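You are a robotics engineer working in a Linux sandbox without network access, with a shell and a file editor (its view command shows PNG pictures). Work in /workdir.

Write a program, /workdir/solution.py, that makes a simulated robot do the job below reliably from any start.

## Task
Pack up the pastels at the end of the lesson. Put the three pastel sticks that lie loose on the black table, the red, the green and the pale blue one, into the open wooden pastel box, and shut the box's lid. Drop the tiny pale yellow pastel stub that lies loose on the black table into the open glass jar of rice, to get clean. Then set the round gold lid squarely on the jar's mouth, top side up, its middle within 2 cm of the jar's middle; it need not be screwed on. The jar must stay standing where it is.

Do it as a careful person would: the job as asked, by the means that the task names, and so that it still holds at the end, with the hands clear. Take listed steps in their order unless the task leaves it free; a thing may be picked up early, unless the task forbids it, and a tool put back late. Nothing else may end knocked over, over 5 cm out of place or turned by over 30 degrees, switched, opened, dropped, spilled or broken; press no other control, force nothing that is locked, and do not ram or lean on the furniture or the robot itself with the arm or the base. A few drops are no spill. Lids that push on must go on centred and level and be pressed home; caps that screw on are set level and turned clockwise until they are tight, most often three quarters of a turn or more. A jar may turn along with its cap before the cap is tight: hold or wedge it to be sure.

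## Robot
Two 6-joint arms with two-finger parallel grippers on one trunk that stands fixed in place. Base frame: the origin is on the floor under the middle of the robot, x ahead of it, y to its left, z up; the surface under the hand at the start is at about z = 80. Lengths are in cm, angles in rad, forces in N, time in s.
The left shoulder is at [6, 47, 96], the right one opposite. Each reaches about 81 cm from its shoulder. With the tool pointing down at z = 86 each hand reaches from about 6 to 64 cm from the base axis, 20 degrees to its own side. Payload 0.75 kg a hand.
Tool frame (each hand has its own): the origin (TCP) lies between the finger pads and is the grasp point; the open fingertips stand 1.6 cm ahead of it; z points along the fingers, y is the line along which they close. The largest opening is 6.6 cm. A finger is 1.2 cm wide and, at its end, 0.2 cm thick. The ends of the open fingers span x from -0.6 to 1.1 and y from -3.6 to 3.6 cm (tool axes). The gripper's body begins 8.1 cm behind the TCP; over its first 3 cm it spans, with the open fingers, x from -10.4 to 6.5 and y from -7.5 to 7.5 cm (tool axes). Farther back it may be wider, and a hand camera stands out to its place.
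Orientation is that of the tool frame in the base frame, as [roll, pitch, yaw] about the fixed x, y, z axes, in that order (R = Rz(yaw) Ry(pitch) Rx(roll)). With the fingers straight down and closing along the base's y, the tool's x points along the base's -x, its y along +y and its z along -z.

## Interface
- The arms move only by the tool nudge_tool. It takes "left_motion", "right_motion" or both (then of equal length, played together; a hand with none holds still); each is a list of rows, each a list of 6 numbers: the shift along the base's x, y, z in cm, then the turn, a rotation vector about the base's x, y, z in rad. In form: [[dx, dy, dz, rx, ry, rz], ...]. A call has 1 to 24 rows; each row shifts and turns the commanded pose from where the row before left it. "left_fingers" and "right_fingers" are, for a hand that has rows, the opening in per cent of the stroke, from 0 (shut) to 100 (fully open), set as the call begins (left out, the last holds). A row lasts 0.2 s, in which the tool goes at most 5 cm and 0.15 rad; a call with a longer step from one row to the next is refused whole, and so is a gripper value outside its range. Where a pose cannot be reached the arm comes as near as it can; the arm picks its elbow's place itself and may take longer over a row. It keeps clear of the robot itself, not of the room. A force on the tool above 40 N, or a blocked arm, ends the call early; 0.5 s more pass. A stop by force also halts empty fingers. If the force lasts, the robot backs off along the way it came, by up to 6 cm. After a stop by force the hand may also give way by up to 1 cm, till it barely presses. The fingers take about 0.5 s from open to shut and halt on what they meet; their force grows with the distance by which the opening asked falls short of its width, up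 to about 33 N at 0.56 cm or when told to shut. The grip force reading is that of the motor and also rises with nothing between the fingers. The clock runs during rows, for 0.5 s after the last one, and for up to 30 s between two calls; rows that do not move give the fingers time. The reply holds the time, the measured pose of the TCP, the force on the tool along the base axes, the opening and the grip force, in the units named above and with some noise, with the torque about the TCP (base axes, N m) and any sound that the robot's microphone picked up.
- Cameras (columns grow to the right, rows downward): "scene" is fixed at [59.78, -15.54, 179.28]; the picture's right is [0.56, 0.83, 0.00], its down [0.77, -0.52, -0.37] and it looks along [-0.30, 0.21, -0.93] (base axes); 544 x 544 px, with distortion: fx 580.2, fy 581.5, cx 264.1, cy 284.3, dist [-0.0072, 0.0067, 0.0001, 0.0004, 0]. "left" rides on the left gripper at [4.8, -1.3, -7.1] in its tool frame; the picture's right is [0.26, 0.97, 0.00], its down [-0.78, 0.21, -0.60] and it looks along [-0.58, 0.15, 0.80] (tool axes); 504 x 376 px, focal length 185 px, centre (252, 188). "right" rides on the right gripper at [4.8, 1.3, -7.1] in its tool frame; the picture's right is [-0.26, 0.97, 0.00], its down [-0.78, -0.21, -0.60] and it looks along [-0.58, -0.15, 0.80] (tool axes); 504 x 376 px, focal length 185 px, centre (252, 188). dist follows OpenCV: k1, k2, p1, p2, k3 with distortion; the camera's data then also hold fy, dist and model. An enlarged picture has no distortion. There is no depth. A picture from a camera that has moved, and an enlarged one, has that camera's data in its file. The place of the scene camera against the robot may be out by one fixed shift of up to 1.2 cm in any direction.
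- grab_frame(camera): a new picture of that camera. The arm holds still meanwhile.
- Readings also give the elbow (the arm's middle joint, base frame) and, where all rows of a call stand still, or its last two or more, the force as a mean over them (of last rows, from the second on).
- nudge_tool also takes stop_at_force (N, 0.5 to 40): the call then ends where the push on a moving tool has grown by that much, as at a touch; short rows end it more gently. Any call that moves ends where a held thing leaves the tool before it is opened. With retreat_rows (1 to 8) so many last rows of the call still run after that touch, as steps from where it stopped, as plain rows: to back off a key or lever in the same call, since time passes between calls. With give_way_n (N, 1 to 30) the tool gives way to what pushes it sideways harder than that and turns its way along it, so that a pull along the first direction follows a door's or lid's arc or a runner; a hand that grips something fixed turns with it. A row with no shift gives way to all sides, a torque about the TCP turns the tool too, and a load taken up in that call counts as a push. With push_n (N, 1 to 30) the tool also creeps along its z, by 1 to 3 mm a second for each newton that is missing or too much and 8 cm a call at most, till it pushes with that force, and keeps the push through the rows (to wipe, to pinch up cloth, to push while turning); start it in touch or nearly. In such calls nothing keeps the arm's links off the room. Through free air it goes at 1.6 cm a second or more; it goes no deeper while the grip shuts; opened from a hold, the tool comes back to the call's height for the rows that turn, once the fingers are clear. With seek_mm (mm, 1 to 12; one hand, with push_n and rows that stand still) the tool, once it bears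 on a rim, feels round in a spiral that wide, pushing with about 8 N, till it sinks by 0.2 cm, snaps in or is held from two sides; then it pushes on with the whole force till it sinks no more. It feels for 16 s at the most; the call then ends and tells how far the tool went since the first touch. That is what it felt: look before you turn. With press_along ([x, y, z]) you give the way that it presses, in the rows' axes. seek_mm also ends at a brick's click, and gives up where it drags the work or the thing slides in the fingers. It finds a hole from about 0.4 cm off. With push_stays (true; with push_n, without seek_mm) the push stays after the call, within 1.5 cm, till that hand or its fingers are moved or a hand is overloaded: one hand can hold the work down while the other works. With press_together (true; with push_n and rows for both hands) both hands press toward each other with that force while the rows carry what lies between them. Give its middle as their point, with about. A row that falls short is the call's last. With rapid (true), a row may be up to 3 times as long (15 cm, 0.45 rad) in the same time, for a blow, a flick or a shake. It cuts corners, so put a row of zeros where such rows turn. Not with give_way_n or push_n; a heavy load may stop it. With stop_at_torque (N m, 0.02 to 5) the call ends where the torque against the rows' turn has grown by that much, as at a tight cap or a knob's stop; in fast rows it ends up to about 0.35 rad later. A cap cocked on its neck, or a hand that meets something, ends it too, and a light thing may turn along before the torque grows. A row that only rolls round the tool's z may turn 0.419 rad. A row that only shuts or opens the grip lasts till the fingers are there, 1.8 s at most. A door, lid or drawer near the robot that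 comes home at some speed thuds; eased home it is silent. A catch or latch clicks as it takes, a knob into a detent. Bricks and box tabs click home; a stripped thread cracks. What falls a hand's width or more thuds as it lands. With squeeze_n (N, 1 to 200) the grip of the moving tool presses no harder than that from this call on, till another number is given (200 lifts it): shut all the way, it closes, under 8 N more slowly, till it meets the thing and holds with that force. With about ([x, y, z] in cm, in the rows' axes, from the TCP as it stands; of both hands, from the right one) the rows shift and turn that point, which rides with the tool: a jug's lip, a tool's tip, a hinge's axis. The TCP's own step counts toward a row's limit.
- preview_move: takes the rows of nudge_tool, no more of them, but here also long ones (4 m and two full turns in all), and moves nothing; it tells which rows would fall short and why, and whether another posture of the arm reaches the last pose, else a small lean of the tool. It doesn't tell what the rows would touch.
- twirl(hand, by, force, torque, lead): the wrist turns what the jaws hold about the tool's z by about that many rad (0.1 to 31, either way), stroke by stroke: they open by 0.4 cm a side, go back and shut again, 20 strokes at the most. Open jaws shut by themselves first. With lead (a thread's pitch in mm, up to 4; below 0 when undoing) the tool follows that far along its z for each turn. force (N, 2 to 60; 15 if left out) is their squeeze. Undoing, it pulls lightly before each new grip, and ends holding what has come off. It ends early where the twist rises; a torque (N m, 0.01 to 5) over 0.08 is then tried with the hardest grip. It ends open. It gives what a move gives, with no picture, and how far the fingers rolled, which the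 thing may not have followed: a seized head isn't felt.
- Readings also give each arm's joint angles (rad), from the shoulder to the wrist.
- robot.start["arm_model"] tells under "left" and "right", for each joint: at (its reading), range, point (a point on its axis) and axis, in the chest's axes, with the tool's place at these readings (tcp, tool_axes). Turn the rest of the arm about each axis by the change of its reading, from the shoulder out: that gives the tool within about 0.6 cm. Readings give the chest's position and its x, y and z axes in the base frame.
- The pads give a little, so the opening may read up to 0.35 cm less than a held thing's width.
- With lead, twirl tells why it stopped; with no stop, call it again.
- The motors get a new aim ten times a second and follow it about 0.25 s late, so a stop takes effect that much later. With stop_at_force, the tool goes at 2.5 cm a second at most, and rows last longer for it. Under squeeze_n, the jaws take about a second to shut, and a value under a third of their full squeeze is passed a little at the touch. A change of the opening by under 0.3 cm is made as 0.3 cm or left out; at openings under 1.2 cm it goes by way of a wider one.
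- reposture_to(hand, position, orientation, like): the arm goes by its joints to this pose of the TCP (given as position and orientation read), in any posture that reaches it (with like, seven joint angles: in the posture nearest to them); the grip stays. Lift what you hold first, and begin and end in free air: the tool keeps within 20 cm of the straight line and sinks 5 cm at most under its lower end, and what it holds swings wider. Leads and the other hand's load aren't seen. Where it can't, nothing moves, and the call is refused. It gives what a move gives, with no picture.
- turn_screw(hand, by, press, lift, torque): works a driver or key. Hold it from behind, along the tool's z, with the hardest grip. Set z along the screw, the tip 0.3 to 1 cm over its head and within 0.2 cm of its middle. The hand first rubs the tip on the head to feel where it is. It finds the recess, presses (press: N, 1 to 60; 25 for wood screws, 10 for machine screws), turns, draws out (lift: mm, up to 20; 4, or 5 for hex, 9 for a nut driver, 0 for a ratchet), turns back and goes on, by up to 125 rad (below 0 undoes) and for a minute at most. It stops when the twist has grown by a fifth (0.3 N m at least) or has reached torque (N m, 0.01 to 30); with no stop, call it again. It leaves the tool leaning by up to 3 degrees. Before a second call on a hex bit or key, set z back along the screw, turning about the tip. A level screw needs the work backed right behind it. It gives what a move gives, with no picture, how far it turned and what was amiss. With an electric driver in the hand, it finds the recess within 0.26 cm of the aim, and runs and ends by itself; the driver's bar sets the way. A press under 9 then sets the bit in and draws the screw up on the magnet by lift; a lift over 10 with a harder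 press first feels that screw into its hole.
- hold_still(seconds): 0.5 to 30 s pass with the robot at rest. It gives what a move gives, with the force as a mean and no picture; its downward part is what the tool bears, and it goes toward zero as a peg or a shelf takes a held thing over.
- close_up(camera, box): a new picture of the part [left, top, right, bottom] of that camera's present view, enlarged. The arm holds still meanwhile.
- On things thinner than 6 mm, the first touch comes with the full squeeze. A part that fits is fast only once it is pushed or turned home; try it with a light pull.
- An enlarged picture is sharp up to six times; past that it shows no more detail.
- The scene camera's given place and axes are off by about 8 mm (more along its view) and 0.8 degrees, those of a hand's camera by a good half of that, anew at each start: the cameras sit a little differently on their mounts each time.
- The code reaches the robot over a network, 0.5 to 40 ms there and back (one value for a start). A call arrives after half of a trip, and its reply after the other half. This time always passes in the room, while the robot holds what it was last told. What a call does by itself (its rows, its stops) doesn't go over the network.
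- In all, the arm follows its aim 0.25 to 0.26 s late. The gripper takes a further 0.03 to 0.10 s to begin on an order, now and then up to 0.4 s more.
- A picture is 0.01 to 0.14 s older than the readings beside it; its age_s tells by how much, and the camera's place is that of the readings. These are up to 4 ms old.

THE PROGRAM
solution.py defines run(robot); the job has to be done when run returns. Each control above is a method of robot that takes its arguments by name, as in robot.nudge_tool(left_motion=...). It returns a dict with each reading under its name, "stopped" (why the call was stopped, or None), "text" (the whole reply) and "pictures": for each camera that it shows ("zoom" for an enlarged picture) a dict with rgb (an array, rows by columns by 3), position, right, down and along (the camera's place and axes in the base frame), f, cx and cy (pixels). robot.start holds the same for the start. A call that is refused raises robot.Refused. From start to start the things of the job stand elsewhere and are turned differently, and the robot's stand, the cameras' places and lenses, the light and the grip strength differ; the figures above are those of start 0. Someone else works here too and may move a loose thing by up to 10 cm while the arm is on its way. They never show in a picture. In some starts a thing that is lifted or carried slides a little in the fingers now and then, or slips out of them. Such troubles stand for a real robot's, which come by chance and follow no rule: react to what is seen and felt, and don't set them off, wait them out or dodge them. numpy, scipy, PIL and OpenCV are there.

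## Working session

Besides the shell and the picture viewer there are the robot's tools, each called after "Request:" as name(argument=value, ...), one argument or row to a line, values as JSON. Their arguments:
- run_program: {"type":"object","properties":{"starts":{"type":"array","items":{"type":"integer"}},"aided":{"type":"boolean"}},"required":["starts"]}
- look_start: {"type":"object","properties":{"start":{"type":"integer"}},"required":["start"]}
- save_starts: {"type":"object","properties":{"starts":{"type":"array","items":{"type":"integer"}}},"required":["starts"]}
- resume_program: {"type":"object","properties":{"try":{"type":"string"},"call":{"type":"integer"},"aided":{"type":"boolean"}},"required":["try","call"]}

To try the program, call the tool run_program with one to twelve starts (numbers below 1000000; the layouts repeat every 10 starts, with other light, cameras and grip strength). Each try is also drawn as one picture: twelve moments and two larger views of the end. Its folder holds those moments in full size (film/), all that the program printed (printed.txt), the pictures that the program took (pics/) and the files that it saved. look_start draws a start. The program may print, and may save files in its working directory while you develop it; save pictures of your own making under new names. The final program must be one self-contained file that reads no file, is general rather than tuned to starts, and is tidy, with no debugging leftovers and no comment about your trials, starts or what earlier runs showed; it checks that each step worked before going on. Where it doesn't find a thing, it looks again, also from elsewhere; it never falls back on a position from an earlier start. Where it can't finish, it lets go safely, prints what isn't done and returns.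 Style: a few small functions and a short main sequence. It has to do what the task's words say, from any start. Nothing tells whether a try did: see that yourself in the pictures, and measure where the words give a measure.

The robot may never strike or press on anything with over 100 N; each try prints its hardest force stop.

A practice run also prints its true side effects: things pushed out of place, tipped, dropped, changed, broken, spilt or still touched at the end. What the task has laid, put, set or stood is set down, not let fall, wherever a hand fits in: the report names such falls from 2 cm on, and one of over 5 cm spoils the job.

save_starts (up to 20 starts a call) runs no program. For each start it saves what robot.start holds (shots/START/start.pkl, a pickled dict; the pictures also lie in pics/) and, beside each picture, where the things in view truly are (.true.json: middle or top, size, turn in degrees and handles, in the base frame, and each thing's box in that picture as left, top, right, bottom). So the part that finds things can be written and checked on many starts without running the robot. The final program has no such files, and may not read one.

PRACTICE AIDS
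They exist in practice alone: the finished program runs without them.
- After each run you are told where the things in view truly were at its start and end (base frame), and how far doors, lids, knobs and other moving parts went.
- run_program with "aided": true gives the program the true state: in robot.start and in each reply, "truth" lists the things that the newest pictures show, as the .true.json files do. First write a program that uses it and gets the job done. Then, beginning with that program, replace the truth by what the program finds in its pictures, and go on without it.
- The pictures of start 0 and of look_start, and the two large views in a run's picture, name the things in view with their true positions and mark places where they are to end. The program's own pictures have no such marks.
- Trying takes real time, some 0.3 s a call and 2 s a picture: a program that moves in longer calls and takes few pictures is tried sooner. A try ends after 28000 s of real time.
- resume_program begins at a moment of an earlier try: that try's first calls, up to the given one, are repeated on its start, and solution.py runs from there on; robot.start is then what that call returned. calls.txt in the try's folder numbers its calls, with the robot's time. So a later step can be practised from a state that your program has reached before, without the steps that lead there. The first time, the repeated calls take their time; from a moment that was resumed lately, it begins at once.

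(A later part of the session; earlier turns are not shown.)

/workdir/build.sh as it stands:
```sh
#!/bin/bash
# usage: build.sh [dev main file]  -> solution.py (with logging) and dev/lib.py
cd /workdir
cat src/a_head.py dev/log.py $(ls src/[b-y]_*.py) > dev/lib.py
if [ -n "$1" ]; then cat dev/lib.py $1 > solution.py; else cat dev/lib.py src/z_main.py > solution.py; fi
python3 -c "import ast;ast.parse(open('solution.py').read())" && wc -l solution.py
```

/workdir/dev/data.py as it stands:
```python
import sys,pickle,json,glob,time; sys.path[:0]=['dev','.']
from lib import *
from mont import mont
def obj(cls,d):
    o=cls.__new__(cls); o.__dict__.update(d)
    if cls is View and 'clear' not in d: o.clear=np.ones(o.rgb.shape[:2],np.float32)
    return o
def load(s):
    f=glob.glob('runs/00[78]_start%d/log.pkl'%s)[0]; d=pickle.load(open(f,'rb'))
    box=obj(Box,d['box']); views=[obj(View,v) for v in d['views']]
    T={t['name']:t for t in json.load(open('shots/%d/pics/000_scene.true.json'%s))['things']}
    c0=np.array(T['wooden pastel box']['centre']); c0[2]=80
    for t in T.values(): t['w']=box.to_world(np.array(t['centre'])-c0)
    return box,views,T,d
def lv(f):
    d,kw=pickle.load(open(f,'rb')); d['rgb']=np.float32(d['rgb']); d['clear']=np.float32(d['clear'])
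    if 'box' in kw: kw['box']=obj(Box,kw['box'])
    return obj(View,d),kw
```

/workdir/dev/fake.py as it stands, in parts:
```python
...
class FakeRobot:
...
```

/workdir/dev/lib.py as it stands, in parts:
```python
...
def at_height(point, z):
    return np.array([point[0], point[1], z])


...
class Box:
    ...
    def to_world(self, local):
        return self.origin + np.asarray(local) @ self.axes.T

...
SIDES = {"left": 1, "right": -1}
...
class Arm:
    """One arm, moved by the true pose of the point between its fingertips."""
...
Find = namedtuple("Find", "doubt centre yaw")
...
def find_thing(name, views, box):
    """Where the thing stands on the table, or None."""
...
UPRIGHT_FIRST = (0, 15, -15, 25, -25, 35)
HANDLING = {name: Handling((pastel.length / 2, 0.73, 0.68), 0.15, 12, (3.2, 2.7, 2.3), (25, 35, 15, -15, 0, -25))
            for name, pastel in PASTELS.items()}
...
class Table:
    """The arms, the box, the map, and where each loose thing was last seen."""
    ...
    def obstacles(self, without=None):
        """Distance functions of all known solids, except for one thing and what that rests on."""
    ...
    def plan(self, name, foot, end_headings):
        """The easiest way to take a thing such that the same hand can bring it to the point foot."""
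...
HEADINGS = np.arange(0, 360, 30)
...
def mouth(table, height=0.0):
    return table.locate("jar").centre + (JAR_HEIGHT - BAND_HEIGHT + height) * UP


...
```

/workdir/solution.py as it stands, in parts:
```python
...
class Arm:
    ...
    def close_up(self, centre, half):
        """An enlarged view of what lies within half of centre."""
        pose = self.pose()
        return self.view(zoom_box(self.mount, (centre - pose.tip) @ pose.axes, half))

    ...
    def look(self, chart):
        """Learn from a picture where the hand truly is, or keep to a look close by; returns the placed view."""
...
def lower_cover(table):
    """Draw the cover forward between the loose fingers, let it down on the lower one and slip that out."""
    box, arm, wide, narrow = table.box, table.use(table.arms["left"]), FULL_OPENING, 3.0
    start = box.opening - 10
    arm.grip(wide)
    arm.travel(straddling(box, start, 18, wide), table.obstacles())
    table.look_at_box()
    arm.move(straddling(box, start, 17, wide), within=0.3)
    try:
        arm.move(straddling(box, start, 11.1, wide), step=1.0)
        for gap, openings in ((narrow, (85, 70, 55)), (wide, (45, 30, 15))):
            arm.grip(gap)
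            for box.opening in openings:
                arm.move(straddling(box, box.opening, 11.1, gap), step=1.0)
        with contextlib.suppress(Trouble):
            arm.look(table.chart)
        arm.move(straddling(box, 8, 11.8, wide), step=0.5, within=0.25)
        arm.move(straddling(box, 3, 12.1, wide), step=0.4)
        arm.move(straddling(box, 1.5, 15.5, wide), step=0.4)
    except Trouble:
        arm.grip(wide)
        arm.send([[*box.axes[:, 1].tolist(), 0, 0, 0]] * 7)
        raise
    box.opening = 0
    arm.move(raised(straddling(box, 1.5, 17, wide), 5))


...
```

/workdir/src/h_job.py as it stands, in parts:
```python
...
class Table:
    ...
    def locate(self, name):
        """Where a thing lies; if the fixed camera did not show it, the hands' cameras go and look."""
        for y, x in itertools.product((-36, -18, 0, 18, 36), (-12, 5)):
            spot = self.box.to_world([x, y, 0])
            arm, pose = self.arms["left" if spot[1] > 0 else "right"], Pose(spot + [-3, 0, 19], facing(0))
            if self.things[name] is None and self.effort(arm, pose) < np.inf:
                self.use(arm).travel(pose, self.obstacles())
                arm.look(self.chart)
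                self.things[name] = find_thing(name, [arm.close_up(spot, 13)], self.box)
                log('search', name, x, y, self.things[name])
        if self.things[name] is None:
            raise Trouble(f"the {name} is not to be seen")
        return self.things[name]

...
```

Request:
run_program(
  starts=[41,43,44,52,55,58],
)

```text
start 41: the program ran to its end; ended at 414 s after 334 calls; force stops 0; side effects: none; picture: runs/024_start41/film.png
truly, at the start (base frame, cm): scarlet pastel middle [31.6, 21.7, 80.6], turned -32.0 degrees; wooden pastel box middle [40.0, 2.0, 81.1], turned -90.0 degrees; leaf green pastel middle [47.4, 26.6, 80.6], turned 82.0 degrees; sky blue pastel middle [29.1, 7.9, 80.7], turned 96.0 degrees; pastel box lid middle [51.9, 2.0, 90.5], turned to 104.0 degrees (shut 0.0, open 104.0); butter pastel stub middle [35.7, -24.7, 80.7], turned -166.0 degrees; rice jar middle [38.7, -18.4, 86.4], turned -8.0 degrees; jar lid middle [40.0, -31.0, 80.7], turned -90.0 degrees; lemon pastel middle [35.7, 9.4, 81.5], turned 3.0 degrees; white pastel middle [36.0, 12.9, 81.5], turned -1.0 degrees; rose pastel middle [35.8, -8.9, 81.4], turned 1.0 degrees; gold pastel middle [36.3, 5.5, 81.4], turned 2.0 degrees; ochre pastel middle [36.0, 2.1, 81.5], turned -1.0 degrees; crimson pastel middle [36.0, -5.2, 81.4], turned 0.0 degrees; cobalt pastel middle [43.8, 9.2, 81.4], turned 2.0 degrees; turquoise pastel middle [44.1, 5.6, 81.4], turned -2.0 degrees
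truly, at the end (base frame, cm): wooden pastel box middle [40.5, 2.0, 81.1], turned -91.0 degrees; pastel box lid middle [40.4, 2.0, 83.3], turned to -0.0 degrees (shut 0.0, open 104.0); butter pastel stub middle [38.2, -18.0, 83.1], turned 85.0 degrees; rice jar middle [38.7, -18.5, 86.4], turned -8.0 degrees; jar lid middle [38.7, -18.5, 92.7], turned -103.0 degrees; cream pastel middle [53.8, -47.4, 80.7], turned -52.0 degrees
truly, parts that move: pastel box lid turns from 0 (shut) to 104 (open) degrees: 104 at the start, -0 to 104 on the way, -0 at the end; fixative pump slides from 0 (shut) to 6 (open) mm: -0 at the start, -0 to -0 on the way, -0 at the end
fake {'red stick': 'hide', 'green stick': 'move', 'blue stick': 'drop', 'stub': 'late', 'lid': 'move'}
Trouble: the left arm was stopped: the held thing left the tool
Trouble: the box is not where it was seen
Trouble: the right arm was stopped: the held thing left the tool
Trouble: the lid is not where it was seen
All done.

start 43: the program ran to its end; ended at 468 s after 365 calls; force stops 0; side effects: stub butter on the floor; picture: runs/024_start43/film.png
truly, at the start (base frame, cm): scarlet pastel middle [36.3, 29.7, 80.6], turned -8.0 degrees; wooden pastel box middle [40.0, 12.0, 81.1], turned -90.0 degrees; leaf green pastel middle [38.1, 41.7, 80.6], turned -157.0 degrees; sky blue pastel middle [26.8, 13.7, 80.7], turned 53.0 degrees; pastel box lid middle [51.9, 12.0, 90.5], turned to 104.0 degrees (shut 0.0, open 104.0); butter pastel stub middle [27.3, -28.2, 80.7], turned -123.0 degrees; rice jar middle [33.2, -7.2, 86.4], turned -100.0 degrees; jar lid middle [40.0, -21.0, 80.7], turned -90.0 degrees; lemon pastel middle [35.7, 19.4, 81.5], turned 3.0 degrees;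 gold pastel middle [36.3, 15.5, 81.4], turned 2.0 degrees; white pastel middle [36.0, 22.9, 81.5], turned -1.0 degrees; rose pastel middle [35.8, 1.1, 81.4], turned 1.0 degrees; ochre pastel middle [36.1, 12.1, 81.5], turned -1.0 degrees; crimson pastel middle [36.0, 4.8, 81.4], turned 0.0 degrees; cobalt pastel middle [43.8, 19.2, 81.4], turned 2.0 degrees; turquoise pastel middle [44.1, 15.6, 81.4], turned -2.0 degrees
truly, at the end (base frame, cm): wooden pastel box middle [39.7, 12.1, 81.1], turned -90.0 degrees; pastel box lid middle [39.6, 12.1, 83.3], turned to -0.0 degrees (shut 0.0, open 104.0); rice jar middle [33.2, -7.2, 86.4], turned -100.0 degrees; jar lid middle [40.0, -21.0, 80.7], turned -90.0 degrees; cream pastel middle [53.8, -37.4, 80.7], turned -52.0 degrees
truly, parts that move: pastel box lid turns from 0 (shut) to 104 (open) degrees: 104 at the start, -0 to 104 on the way, -0 at the end; fixative pump slides from 0 (shut) to 6 (open) mm: -0 at the start, -0 to -0 on the way, -0 at the end
fake {'red stick': 'move', 'green stick': 'drop', 'blue stick': 'drop', 'stub': 'drop', 'lid': 'move'}
Trouble: the left arm was stopped: the held thing left the tool
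Trouble: the left arm was stopped: the held thing left the tool
Trouble: the right arm was stopped: the held thing left the tool
Trouble: the left camera's picture does not match the table
Trouble: the left camera's picture does not match the table
Trouble: the left camera's picture does not match the table
Not done: stub in the rice, lid on the jar

start 44: the program ran to its end; ended at 352 s after 263 calls; force stops 0; side effects: none; picture: runs/024_start44/film.png
truly, at the start (base frame, cm): scarlet pastel middle [41.3, 23.9, 80.6], turned -30.0 degrees; wooden pastel box middle [40.0, -3.0, 81.1], turned -90.0 degrees; leaf green pastel middle [47.9, 18.7, 80.6], turned 6.0 degrees; sky blue pastel middle [24.6, 11.5, 80.7], turned -34.0 degrees; pastel box lid middle [51.9, -3.0, 90.5], turned to 104.0 degrees (shut 0.0, open 104.0); butter pastel stub middle [30.3, -34.1, 80.7], turned -72.0 degrees; rice jar middle [41.9, -25.3, 86.4], turned 162.0 degrees; jar lid middle [40.0, -36.0, 80.7], turned -90.0 degrees; rose pastel middle [35.8, -13.9, 81.4], turned 1.0 degrees; white pastel middle [36.0, 7.9, 81.5], turned -1.0 degrees; lemon pastel middle [35.7, 4.4, 81.5], turned 3.0 degrees; crimson pastel middle [36.0, -10.2, 81.4], turned 0.0 degrees; gold pastel middle [36.3, 0.5, 81.4], turned 2.0 degrees; ochre pastel middle [36.0, -2.9, 81.5], turned -1.0 degrees; ash grey pastel middle [44.1, -13.9, 81.4], turned 2.0 degrees; umber pastel middle [44.1, -10.4, 81.5], turned 3.0 degrees
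truly, at the end (base frame, cm): wooden pastel box middle [40.0, -3.1, 81.1], turned -90.0 degrees; pastel box lid middle [39.9, -3.1, 83.3], turned to -0.0 degrees (shut 0.0, open 104.0); butter pastel stub middle [41.7, -25.6, 83.1], turned -150.0 degrees; rice jar middle [41.9, -25.5, 86.4], turned 161.0 degrees; jar lid middle [41.9, -25.5, 92.7], turned 164.0 degrees; graphite stick middle [52.1, -29.1, 80.3], turned 122.0 degrees; cream pastel middle [53.8, -52.4, 80.7], turned -52.0 degrees
truly, parts that move: pastel box lid turns from 0 (shut) to 104 (open) degrees: 104 at the start, -0 to 104 on the way, -0 at the end; fixative pump slides from 0 (shut) to 6 (open) mm: -0 at the start, -0 to -0 on the way, -0 at the end
fake {'red stick': 'move', 'green stick': 'late', 'blue stick': 'drop', 'stub': 'late', 'lid': 'move'}
Trouble: the red stick is not where it was seen
Trouble: the left arm was stopped: the held thing left the tool
Trouble: the left arm was stopped: the held thing left the tool
Trouble: the right arm was stopped: the held thing left the tool
All done.

start 52: the program ran to its end; ended at 371 s after 301 calls; force stops 0; side effects: none; picture: runs/024_start52/film.png
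truly, at the start (base frame, cm): scarlet pastel middle [38.9, 37.1, 80.6], turned 19.0 degrees; wooden pastel box middle [45.0, 12.0, 81.1], turned -90.0 degrees; leaf green pastel middle [48.6, 41.0, 80.6], turned -49.0 degrees; sky blue pastel middle [31.4, 23.0, 80.7], turned 89.0 degrees; pastel box lid middle [56.9, 12.0, 90.5], turned to 104.0 degrees (shut 0.0, open 104.0); butter pastel stub middle [50.8, -15.1, 80.7], turned -82.0 degrees; rice jar middle [43.1, -7.7, 86.4], turned -90.0 degrees; jar lid middle [45.0, -21.0, 80.7], turned -90.0 degrees; lemon pastel middle [40.7, 19.4, 81.5], turned 3.0 degrees; white pastel middle [41.0, 22.9, 81.5], turned -1.0 degrees; gold pastel middle [41.3, 15.5, 81.4], turned 2.0 degrees; ochre pastel middle [41.0, 12.1, 81.5], turned -1.0 degrees; rose pastel middle [40.8, 1.1, 81.4], turned 1.0 degrees; crimson pastel middle [41.0, 4.8, 81.4], turned 0.0 degrees; cobalt pastel middle [48.8, 19.2, 81.4], turned 2.0 degrees; turquoise pastel middle [49.1, 15.6, 81.4], turned -2.0 degrees
truly, at the end (base frame, cm): wooden pastel box middle [45.0, 12.3, 81.1], turned -90.0 degrees; pastel box lid middle [44.9, 12.3, 83.3], turned to -0.0 degrees (shut 0.0, open 104.0); butter pastel stub middle [43.3, -7.9, 82.9], turned -84.0 degrees; rice jar middle [43.1, -7.7, 86.4], turned -90.0 degrees; jar lid middle [43.1, -7.7, 92.7], turned -74.0 degrees
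truly, parts that move: pastel box lid turns from 0 (shut) to 104 (open) degrees: 104 at the start, -0 to 104 on the way, -0 at the end; fixative pump slides from 0 (shut) to 6 (open) mm: -0 at the start, -0 to -0 on the way, -0 at the end
fake {'red stick': 'drop', 'green stick': 'move', 'blue stick': 'move', 'stub': 'late', 'lid': 'hide'}
Trouble: the left arm was stopped: the held thing left the tool
Trouble: the blue stick is not where it was seen
Trouble: the right arm was stopped: the held thing left the tool
All done.

start 55: the program ran to its end; ended at 377 s after 302 calls; force stops 0; side effects: none; picture: runs/024_start55/film.png
truly, at the start (base frame, cm): scarlet pastel middle [31.4, 26.1, 80.6], turned 164.0 degrees; wooden pastel box middle [40.0, 7.0, 81.1], turned -90.0 degrees; leaf green pastel middle [42.2, 38.2, 80.6], turned -51.0 degrees; sky blue pastel middle [24.3, 19.3, 80.7], turned -63.0 degrees; pastel box lid middle [51.9, 7.0, 90.5], turned to 104.0 degrees (shut 0.0, open 104.0); butter pastel stub middle [37.0, -10.6, 80.7], turned -66.0 degrees; rice jar middle [40.2, -17.6, 86.4], turned 82.0 degrees; jar lid middle [40.0, -26.0, 80.7], turned -90.0 degrees; white pastel middle [36.0, 17.9, 81.5], turned -1.0 degrees; lemon pastel middle [35.7, 14.4, 81.5], turned 3.0 degrees; rose pastel middle [35.8, -3.9, 81.4], turned 1.0 degrees; gold pastel middle [36.3, 10.5, 81.4], turned 2.0 degrees; crimson pastel middle [36.0, -0.2, 81.4], turned 0.0 degrees; ochre pastel middle [36.0, 7.1, 81.5], turned -1.0 degrees; cobalt pastel middle [43.8, 14.2, 81.4], turned 2.0 degrees; turquoise pastel middle [44.1, 10.6, 81.4], turned -2.0 degrees
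truly, at the end (base frame, cm): wooden pastel box middle [40.1, 6.9, 81.1], turned -90.0 degrees; pastel box lid middle [40.0, 6.9, 83.3], turned to -0.0 degrees (shut 0.0, open 104.0); butter pastel stub middle [39.9, -18.1, 83.1], turned -115.0 degrees; rice jar middle [40.1, -17.5, 86.4], turned 83.0 degrees; jar lid middle [40.1, -17.5, 92.7], turned -150.0 degrees; cream pastel middle [53.8, -42.4, 80.7], turned -52.0 degrees
truly, parts that move: pastel box lid turns from 0 (shut) to 104 (open) degrees: 104 at the start, -0 to 104 on the way, -0 at the end; fixative pump slides from 0 (shut) to 6 (open) mm: -0 at the start, -0 to -0 on the way, -0 at the end
fake {'red stick': 'hide', 'green stick': 'late', 'blue stick': 'late', 'stub': 'drop', 'lid': 'move'}
Trouble: the left arm was stopped: the held thing left the tool
Trouble: the left arm was stopped: the held thing left the tool
Trouble: the right arm was stopped: the held thing left the tool
All done.

start 58: the program ran to its end; ended at 304 s after 254 calls; force stops 0; side effects: none; picture: runs/024_start58/film.png
truly, at the start (base frame, cm): scarlet pastel middle [32.0, 34.0, 80.6], turned -20.0 degrees; wooden pastel box middle [40.0, 12.0, 81.1], turned -90.0 degrees; leaf green pastel middle [44.8, 43.8, 80.6], turned -95.0 degrees; sky blue pastel middle [30.0, 29.0, 80.7], turned 25.0 degrees; pastel box lid middle [51.9, 12.0, 90.5], turned to 104.0 degrees (shut 0.0, open 104.0); butter pastel stub middle [25.0, -10.9, 80.7], turned 53.0 degrees; rice jar middle [40.8, -8.0, 86.4], turned -42.0 degrees; jar lid middle [40.0, -21.0, 80.7], turned -90.0 degrees; lemon pastel middle [35.7, 19.4, 81.5], turned 3.0 degrees; white pastel middle [36.0, 22.9, 81.5], turned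 -1.0 degrees; rose pastel middle [35.8, 1.1, 81.4], turned 1.0 degrees; gold pastel middle [36.3, 15.5, 81.4], turned 2.0 degrees; ochre pastel middle [36.0, 12.1, 81.5], turned -1.0 degrees; crimson pastel middle [36.0, 4.8, 81.4], turned 0.0 degrees; cobalt pastel middle [43.8, 19.2, 81.4], turned 2.0 degrees; ash grey pastel middle [44.1, 1.1, 81.4], turned 2.0 degrees
truly, at the end (base frame, cm): wooden pastel box middle [40.0, 11.9, 81.1], turned -90.0 degrees; pastel box lid middle [39.9, 11.9, 83.3], turned to -0.0 degrees (shut 0.0, open 104.0); butter pastel stub middle [37.5, -3.5, 80.7], turned -160.0 degrees; rice jar middle [40.8, -8.0, 86.4], turned -42.0 degrees; jar lid middle [40.0, -21.0, 80.7], turned -90.0 degrees; cream pastel middle [53.8, -37.4, 80.7], turned -52.0 degrees
truly, parts that move: pastel box lid turns from 0 (shut) to 104 (open) degrees: 104 at the start, -0 to 104 on the way, -0 at the end; fixative pump slides from 0 (shut) to 6 (open) mm: -0 at the start, -0 to -0 on the way, -0 at the end
fake {'red stick': 'hide', 'green stick': 'late', 'blue stick': 'move', 'stub': 'drop', 'lid': 'late'}
Trouble: the left arm was stopped: the held thing left the tool
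Trouble: the right arm was stopped: the held thing left the tool
Trouble: no hand can get at the stub
Trouble: no hand can get at the stub
Trouble: no hand can get at the stub
Not done: stub in the rice, lid on the jar
```

View /workdir/runs/024_start58/film.png

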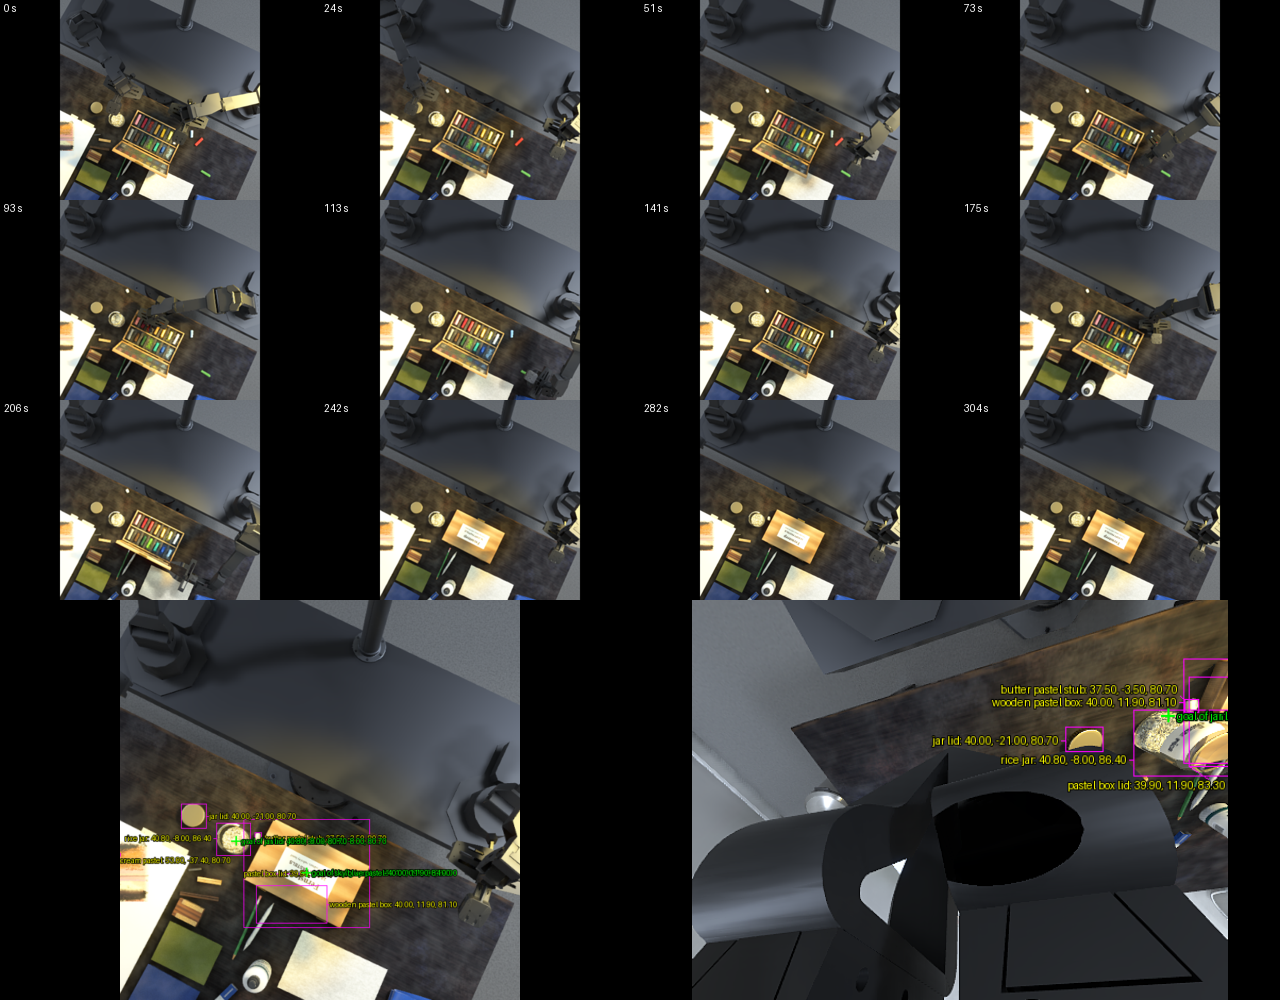

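```bash
cd /workdir; grep -n "FAKE\|TROUBLE\|found\|plan\|search\|FAILED" runs/024_start58/log.txt | tail -32; echo; grep -n "FAKE\|TROUBLE\|plan\|search\|FAILED\|travel\|look " runs/024_start43/log.txt | tail -50 | cut -c1-220; echo; grep -n -B12 "TROUBLE the box is not" runs/024_start41/log.txt | cut -c1-220
```

```text
127:plan blue stick left 25 21.76 3.2 -0.12 cost 0.56
134:plan blue stick left 25 24.06 3.2 -0.12 cost 0.5
207:plan stub right 15 49.76 3.2 60 cost 1.28
229:FAKE drop stub [ -4.67 -18.26  15.14]
230:TROUBLE the right arm was stopped: the held thing left the tool
235:found red stick None None None
236:found green stick None None None
237:found blue stick None None None
238:found stub [ -2.6  -15.53   0.68] -157.47 0.55
239:found lid [ -0.1  -33.04   1.5 ] 0.0 0.09
240:found jar [  0.67 -19.97  11.35] 0.0 0.43
241:TROUBLE no hand can get at the stub
243:found red stick None None None
244:found green stick None None None
245:found blue stick None None None
246:found stub [ -2.6  -15.53   0.68] -157.53 0.56
247:found lid [ -0.11 -33.04   1.5 ] 0.0 0.09
248:found jar [  0.67 -19.97  11.35] 0.0 0.43
249:TROUBLE no hand can get at the stub
251:found red stick None None None
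252:found green stick None None None
253:found blue stick None None None
254:found stub [ -2.6  -15.53   0.68] -157.47 0.55
255:found lid [ -0.1  -33.03   1.5 ] 0.0 0.09
256:found jar [  0.67 -19.97  11.35] 0.0 0.43
257:TROUBLE no hand can get at the stub
259:found red stick None None None
260:found green stick None None None
261:found blue stick None None None
262:found stub [ -2.6  -15.53   0.68] -157.47 0.54
263:found lid [ -0.1  -33.04   1.5 ] 0.0 0.09
264:found jar [  0.67 -19.96  11.35] 0.0 0.43

266:  travel right t 320.9 [ 25.65 -21.84  99.  ] height 84.5 fold 0 gap 4.21 rows 14
269:  look right [ 25.81 -22.14  98.92] shift [ 1.72  1.47 -0.5 ] turn [-2.6  -1.11 -0.64] new [ 0.11 -0.2  -0.17] [-0.35 -0.11 -0.41] area 351
270:search stub -12 -36 None
271:  travel right t 325.9 [ 42.65 -21.93  99.  ] height 84.5 fold 0 gap 11.11 rows 10
274:  look right [ 42.37 -21.92  98.95] shift [ 1.19  1.58 -0.44] turn [-2.62 -0.37 -0.97] new [-0.19 -0.   -0.03] [-0.06 -0.04 -0.45] area 556
275:search stub 5 -36 None
276:  travel right t 330.0 [25.74 -3.84 99.  ] height 84.5 fold 0 gap 6.19 rows 14
279:  look right [25.8  -4.12 99.08] shift [ 1.73  1.45 -0.37] turn [-2.12 -1.71 -0.96] new [ 0.02 -0.35  0.06] [-0.17 -0.01 -0.28] area 226
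280:search stub -12 -18 None
281:  travel right t 334.7 [ 24. -42. 109.] height 84.5 fold 0 gap 7.64 rows 22
284:  travel left t 274.2 [25.84 14.16 99.  ] height 84.5 fold 0 gap 16.13 rows 16
287:  look left [25.85 14.24 98.77] shift [ 0.74  2.54 -0.19] turn [0.41 2.45 0.85] new [-0.08 -0.04 -0.05] [-0.03  0.07  0.07] area 128
288:search stub -12 0 None
289:  travel left t 345.5 [42.83 14.07 99.  ] height 84.5 fold 0 gap 15.2 rows 11
292:TROUBLE the left camera's picture does not match the table
293:  travel left t 352.0 [ 24.  42. 109.] height 84.5 fold 0 gap 19.65 rows 21
305:  travel right t 369.2 [36.94 -6.7  96.97] height 84.5 fold 0 gap 4.17 rows 20
310:  travel right t 374.5 [ 25.65 -21.84  99.  ] height 84.5 fold 0 gap 4.21 rows 14
313:  look right [ 25.74 -21.95  98.92] shift [ 1.74  1.47 -0.48] turn [-2.68 -1.17 -0.64] new [ 0.11 -0.12 -0.11] [-0.29 -0.08 -0.26] area 350
314:search stub -12 -36 None
315:  travel right t 379.3 [ 42.65 -21.93  99.  ] height 84.5 fold 0 gap 10.98 rows 10
318:  look right [ 42.42 -21.88  98.96] shift [ 1.22  1.58 -0.48] turn [-2.65 -0.32 -0.9 ] new [-0.11  0.01 -0.08] [ 0.01  0.01 -0.26] area 563
319:search stub 5 -36 None
320:  travel right t 383.2 [25.74 -3.84 99.  ] height 84.5 fold 0 gap 6.19 rows 14
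323:  look right [25.9  -4.   99.04] shift [ 1.74  1.48 -0.38] turn [-2.12 -1.73 -0.93] new [ 0.03 -0.2   0.02] [-0.08 -0.03 -0.15] area 226
324:search stub -12 -18 None
325:  travel right t 387.9 [ 24. -42. 109.] height 84.5 fold 0 gap 7.55 rows 22
328:  travel left t 357.6 [25.84 14.16 99.  ] height 84.5 fold 0 gap 16.13 rows 16
331:  look left [25.88 14.2  98.82] shift [ 0.74  2.55 -0.21] turn [0.43 2.46 0.77] new [-0.08 -0.04 -0.08] [-0.02  0.07 -0.01] area 127
332:search stub -12 0 None
333:  travel left t 398.8 [42.83 14.07 99.  ] height 84.5 fold 0 gap 15.2 rows 11
336:TROUBLE the left camera's picture does not match the table
337:  travel left t 405.2 [ 24.  42. 109.] height 84.5 fold 0 gap 19.73 rows 21
349:  travel right t 423.3 [36.95 -6.7  96.97] height 84.5 fold 0 gap 4.17 rows 20
354:  travel right t 428.6 [ 25.65 -21.84  99.  ] height 84.5 fold 0 gap 4.07 rows 14
357:  look right [ 25.71 -21.99  98.93] shift [ 1.7   1.5  -0.51] turn [-2.69 -1.2  -0.67] new [ 0.06 -0.05 -0.11] [-0.22 -0.1  -0.22] area 350
358:search stub -12 -36 None
359:  travel right t 433.6 [ 42.65 -21.93  99.  ] height 84.5 fold 0 gap 10.99 rows 10
362:  look right [ 42.42 -21.87  98.98] shift [ 1.18  1.6  -0.43] turn [-2.67 -0.34 -0.96] new [-0.12  0.04 -0.03] [ 0.02 -0.02 -0.26] area 565
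363:search stub 5 -36 None
364:  travel right t 437.5 [25.74 -3.84 99.  ] height 84.5 fold 0 gap 6.2 rows 14
367:  look right [25.92 -3.95 99.09] shift [ 1.73  1.48 -0.39] turn [-2.16 -1.71 -0.97] new [ 0.02 -0.15  0.01] [-0.07 -0.01 -0.14] area 223
368:search stub -12 -18 None
369:  travel right t 442.2 [ 24. -42. 109.] height 84.5 fold 0 gap 7.57 rows 22
372:  travel left t 410.7 [25.84 14.16 99.  ] height 84.5 fold 0 gap 16.13 rows 16
375:  look left [25.85 14.16 98.9 ] shift [ 0.73  2.6  -0.22] turn [0.45 2.46 0.78] new [-0.09  0.02 -0.08] [0.01 0.07 0.01] area 126
376:search stub -12 0 None
377:  travel left t 452.9 [42.83 14.07 99.  ] height 84.5 fold 0 gap 15.2 rows 11
380:TROUBLE the left camera's picture does not match the table
381:  travel left t 459.2 [ 24.  42. 109.] height 84.5 fold 0 gap 20.86 rows 21

195-   move [43.75 14.52 81.22] err [-0.09 -0.   -0.06] [0.21 0.05 0.05] [-2.3, 0.7, 7.0]
196-   lower left -0.0 pressed 0
197-   grip left 1.87 -> 1.92 0.1
198-   move [43.73 14.52 86.05] err [ 0.02 -0.13 -0.1 ] [-0.26  0.12 -0.13] [-1.1, 2.3, -10.2]
199-  look left [43.7  14.41 85.92] shift [-0.28  1.53 -0.24] turn [-2.61  0.74  4.27] new [-0.01  0.03 -0.03] [-0.08 -0.01 -0.08] area 211
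200-LOOKS (np.False_, array([-0.14,  0.  ], dtype=float32)) 10.05
201-   grip left 6.6 -> 6.55 0.2
202-  travel left t 215.1 [52.83 21.45 96.43] height 89.0 fold 1 gap 2.63 rows 29
203-   arrived [-0.01 -0.11 -0.27]
204-   move [52.83 21.45 96.43] err [-0.1  -0.08 -0.16] [-0.13  0.46 -0.31] [18.3, -2.1, -6.3]
205-  look left [52.73 21.3  96.28] shift [0.15 1.47 0.24] turn [-0.71  4.47  1.4 ] new [-0.03 -0.1   0.02] [-0.01  0.03  0.2 ] area 180
206-   box agreement 0.18
207:TROUBLE the box is not where it was seen
```

```bash
cd /workdir; ./build.sh >/dev/null; grep -l "\.plan(" dev/*.py | head; ls shots | head -50 | tr '\n' ' '; f=$(grep -l "\.plan(" dev/t*.py | tail -1); echo $f; cat $f; nproc
```

```text
dev/lib.py
dev/t12.py
0 1 10 11 12 13 14 15 16 17 18 19 2 3 4 5 6 7 8 9 dev/t12.py
from fake import *
import lib
for s in range(1,11):
    box,views,T,d=load(s)
    rb=FakeRobot(s); t=Table.__new__(Table); t.arms={k:Arm(rb,k) for k in SIDES}; t.box=box; t.busy=None
    nm={'red stick':'scarlet pastel','green stick':'leaf green pastel','blue stick':'sky blue pastel','stub':'butter pastel stub','lid':'jar lid','jar':'rice jar'}
    t.things={k:find_thing(k,views,box) for k in nm}
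    slots={'red stick':(-1,-1),'green stick':(1,0),'blue stick':(1,3)}
    lib.log=lambda *a: print('  ',*[round(float(x),1) if isinstance(x,(float,np.floating)) else x for x in a])
    print('start',s)
    for n in STICKS:
        t0=time.time(); t.plan(n,box.slot_floor(slots[n]),[box.yaw,box.yaw+180]); t.things[n]=None
    box.opening=0
    for n in ('stub','lid'):
        t0=time.time(); t.plan(n,mouth(t),np.arange(0,360,30)); t.things[n]=None; print('     time',round(time.time()-t0,1))
2
```

```bash
cd /workdir/dev; cat fake.py | head -40; cat > t40.py <<'EOF'
from fake import *
import lib, sys
s=8
box,views,T,d=load(s)
rb=FakeRobot(s); t=Table.__new__(Table); t.arms={k:Arm(rb,k) for k in SIDES}; t.box=box; t.busy=None
t.things={k:None for k in [*HANDLING,'jar']}
for k in ('jar','lid'): t.things[k]=find_thing(k,views,box)
box.opening=0
lib.log=lambda *a: None
jar=t.things['jar'].centre
rng=np.random.default_rng(0)
spots=[(box.to_world([-2.6,-15.53,.68]),-157)]
while len(spots)<24:
    a,r=rng.uniform(0,6.28),rng.uniform(4.6,7.5)
    c=at_height(jar,80.68)+[r*np.cos(a),r*np.sin(a),0]
    if min(o(c[None])[0] for o in t.obstacles())>0.9: spots.append((c,rng.uniform(0,180)))
for c,yaw in spots:
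    out=[]
    for pitches in [UPRIGHT_FIRST, UPRIGHT_FIRST+(45,-35)]:
        HANDLING['stub']=HANDLING['stub']._replace(pitches=pitches)
        t.things['stub']=Find(0,c,yaw); t0=time.time()
        try: g=t.plan('stub',mouth(t),HEADINGS); out.append((g.arm.side,g.pitch,round(g.heading),g.opening))
        except Trouble: out.append(None)
    print((c-jar)[:2].round(1), round(np.linalg.norm((c-jar)[:2]),1), round(yaw), out, round(time.time()-t0,1),flush=True)
EOF
timeout 550 python3 t40.py
```

```text
from data import *
class FakeRobot:
    def __init__(s,k=0): s.start=pickle.load(open('shots/%d/start.pkl'%k,'rb'))Traceback (most recent call last):
  File "/workdir/dev/t40.py", line 4, in <module>
    box,views,T,d=load(s)
                  ~~~~^^^
  File "/workdir/dev/data.py", line 9, in load
    f=glob.glob('runs/00[78]_start%d/log.pkl'%s)[0]; d=pickle.load(open(f,'rb'))
      ~~~~~~~~~~~~~~~~~~~~~~~~~~~~~~~~~~~~~~~~~~^^^
IndexError: list index out of range
```

```bash
cd /workdir; timeout 570 python3 dev/t40.py
```

```text
[-3.4  4.4] 5.5 -157 [None, None] 1.6
[-3.5 -4.1] 5.4 7 [('right', 35, 7, np.float64(2.3)), ('right', 45, 7, np.float64(2.7))] 1.4
[6.9 0.7] 7.0 164 [None, None] 1.7
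[-5.3 -4.2] 6.7 98 [('right', 35, 368, np.float64(3.8000000000000003)), ('right', 35, 368, np.float64(3.8000000000000003))] 1.6
[ 6.4 -2.8] 7.0 0 [('right', 35, 90, np.float64(3.8000000000000003)), ('right', 45, 90, np.float64(3.8000000000000003))] 1.6
[ 2.9 -3.7] 4.7 131 [('right', 35, 131, np.float64(3.2)), ('right', 45, 131, np.float64(3.2))] 1.5
[-5.3 -1.4] 5.5 76 [('right', 35, 346, np.float64(3.8000000000000003)), ('right', 45, 346, np.float64(3.8000000000000003))] 1.5
[4.9 0.9] 5.0 121 [None, None] 1.6
[-3.9 -5.1] 6.4 69 [('right', 35, 69, np.float64(3.2)), ('right', 35, 69, np.float64(3.2))] 1.5
[ 7.4 -0.2] 7.4 123 [('right', 35, 123, np.float64(3.2)), ('right', -35, 303, np.float64(3.2))] 1.5
[-3.9 -5.3] 6.6 70 [('right', 35, 70, np.float64(3.2)), ('right', 35, 70, np.float64(3.2))] 1.5
[4.4 5. ] 6.7 95 [None, None] 1.6
[ 5.6 -4.7] 7.3 64 [('right', -25, 334, np.float64(3.8000000000000003)), ('right', -25, 334, np.float64(3.8000000000000003))] 1.6
[-5.  -2.4] 5.5 107 [('right', 35, 377, np.float64(3.8000000000000003)), ('right', 35, 377, np.float64(3.8000000000000003))] 1.5
[-3.   4.9] 5.7 160 [None, None] 1.5
[6.1 3.5] 7.0 142 [None, None] 1.6
[5.2 2. ] 5.6 27 [None, None] 1.6
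[-6.6  2.1] 6.9 42 [('right', 35, 42, np.float64(3.2)), ('right', 45, 42, np.float64(3.2))] 1.5
[5.5 1.9] 5.8 36 [None, None] 1.6
[5.3 3.4] 6.3 54 [None, None] 1.6
[-2.4 -4.6] 5.2 170 [('right', 35, 440, np.float64(3.8000000000000003)), ('right', 35, 440, np.float64(3.8000000000000003))] 1.5
[-3.2  3.7] 4.9 113 [None, None] 1.5
[ 5.3 -2.6] 5.9 172 [None, None] 1.6
[-5.8  0. ] 5.8 112 [('right', 35, 382, np.float64(3.8000000000000003)), ('right', 35, 382, np.float64(3.8000000000000003))] 1.5
```

```bash
cd /workdir; python3 - <<'EOF'
p='src/h_job.py'
s=open(p).read()
old='''                arm.look(self.chart)
                self.things[name] = find_thing(name, [arm.close_up(spot, 13)], self.box)
'''
new='''                with contextlib.suppress(Trouble):
                    arm.look(self.chart)
                self.things[name] = find_thing(name, [arm.close_up(spot, 13)], self.box)
'''
assert old in s
open(p,'w').write(s.replace(old,new))
EOF
cat > final.py <<'EOF'
import glob, re, ast
text = ''
for f in sorted(glob.glob('src/*.py')):
    part = open(f).read().strip('\n')
    text += part + '\n\n\n'
keep = []
for line in text.rstrip('\n').split('\n'):
    if re.search(r'(?<![\w.])(log|dump|note)\(|dbg|_truth|truth_gap', line):
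        continue
    keep.append(line)
out = '\n'.join(keep) + '\n'
ast.parse(out)
open('solution.py', 'w').write(out)
print(len(keep), 'lines')
EOF
python3 final.py; python3 -m pyflakes solution.py 2>&1 | head; python3 -m pycodestyle --max-line-length=125 solution.py 2>&1 | head; awk 'length>120' solution.py | wc -l; cat src/*.py | grep -nP '(?<![\w.])(log|dump|note)\(|dbg|_truth|truth_gap' | cut -c1-130
```

```text
1359 lines
python3.13: No module named pyflakes
python3.13: No module named pycodestyle
1
333:        log('   box agreement', 2 * (pattern * known).sum() / ((pattern ** 2 + known ** 2).sum() + 1e-6))
345:            view.dbg = area
486:        if 'ound' in self.reply['text'] or self.reply['stopped']: log('   TEXT', self.reply['time'], self.reply['stopped'], se
487:        note(self, rows, options)
536:            log('   move', goal.tip, 'err', miss, np.degrees(rotation_between(goal.axes, self.pose().axes)), self.reading('wri
551:        log('   lower left', left, 'pressed', pressed)
581:        log('  travel', self.side, 't', self.reply['time'], goal.tip, 'height', height, 'fold', fold, 'gap', best[0], 'rows', 
583:        log('   arrived', self.pose().tip - goal.tip)
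590:        log('   grip', self.side, opening, '->', self.opening(), self.reading('finger_force'))
615:        log('calibrate', self.side, offset, support)
640:        dump('look', prior, side=self.side, box=chart.box.__dict__)
641:        self.dbg = (self.error_shift, self.error_turn)
645:                log('  look FAILED, keeping prior')
653:        log('  look', self.side, self.pose().tip, 'shift', self.error_shift, 'turn', np.degrees(error[3:]), 'new', self.error_
659:    _truth[0] = (reply.get('truth'), reply.get('time'))  # dbg
713:        log('box', box.origin, box.yaw, 'cam', view.place, scale, support)
718:        dump('box', view, box=box.__dict__)
724:        for v in views: dump('tile', v, box=box.__dict__)
822:    log('  seen jar', fit[:3] - near, support)
833:    log('LID', fit[:3] - near, np.degrees(fit[3:]), support, np.percentile(grain, 95))
851:    view.dbg = score[peaks]
874:    view.dbg = grain[bright].min() / np.median(grain[rice])
894:    log('in box', surest(finds, 9))
904:    view.dbg = grain
971:        log('slots', self.slots)
978:        for k, v in self.things.items(): log('found', k, v and self.box.to_local(v.centre), v and v.yaw, v and v.doubt)
1006:                log('search', name, x, y, self.things[name])
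1061:        dump(name, near, box=self.box.__dict__, name=name, expected=tuple(expected))
1062:        dump('whole', whole, box=self.box.__dict__, name=name, expected=tuple(expected))
1064:        log('  seen', name, *((find.centre - expected.centre, find.yaw, find.doubt) if find else ['NONE']))
1094:        log('plan', name, best[1].arm.side, *best[1][2:], 'cost', best[0])
1136:        dump('gripped', arm.close_up(arm.pose().tip, 5), pose=tuple(arm.pose()), name=name, box=self.box.__dict__)
1188:    dump('held', arm.close_up(arm.pose().tip, 5), pose=tuple(arm.pose()), name=name, box=box.__dict__)
1194:    dump('slot', view, box=box.__dict__, slot=slot, name=name)
1195:    log('LOOKS', slot_looks(view, box, slot), 1000 * view.dbg)
1245:    log('AJAR', ajar)
1258:    dump('jar', view, box=table.box.__dict__, expected=tuple(table.things["jar"]), pose=tuple(table.busy.pose()))
1286:    log('  face_jar', way[0].side, *way[1:])
1295:    dump('rice', view, jar=table.things['jar'].centre)
1296:    log('INRICE', stub_in_rice(view, table.things["jar"].centre), view.dbg)
1319:    dump('held', view, pose=tuple(arm.pose()), name='lid', jar=table.things['jar'].centre, box=table.box.__dict__)
1324:    log('INHAND', fit[:3] - top, np.degrees(fit[3:]), support, 'to mouth', fit[:3] - mouth(table), truth_gap())
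1342:        lid_in_hand(table)  # dbg
1345:        log('SEAT', offset, top[2] - mouth(table, LID_HEIGHT - LID_SEAT)[2], np.degrees(np.linalg.norm(tilt)))
1357:    dump('capped', view, jar=table.things['jar'].centre)
1386:            log("TROUBLE", trouble)
```

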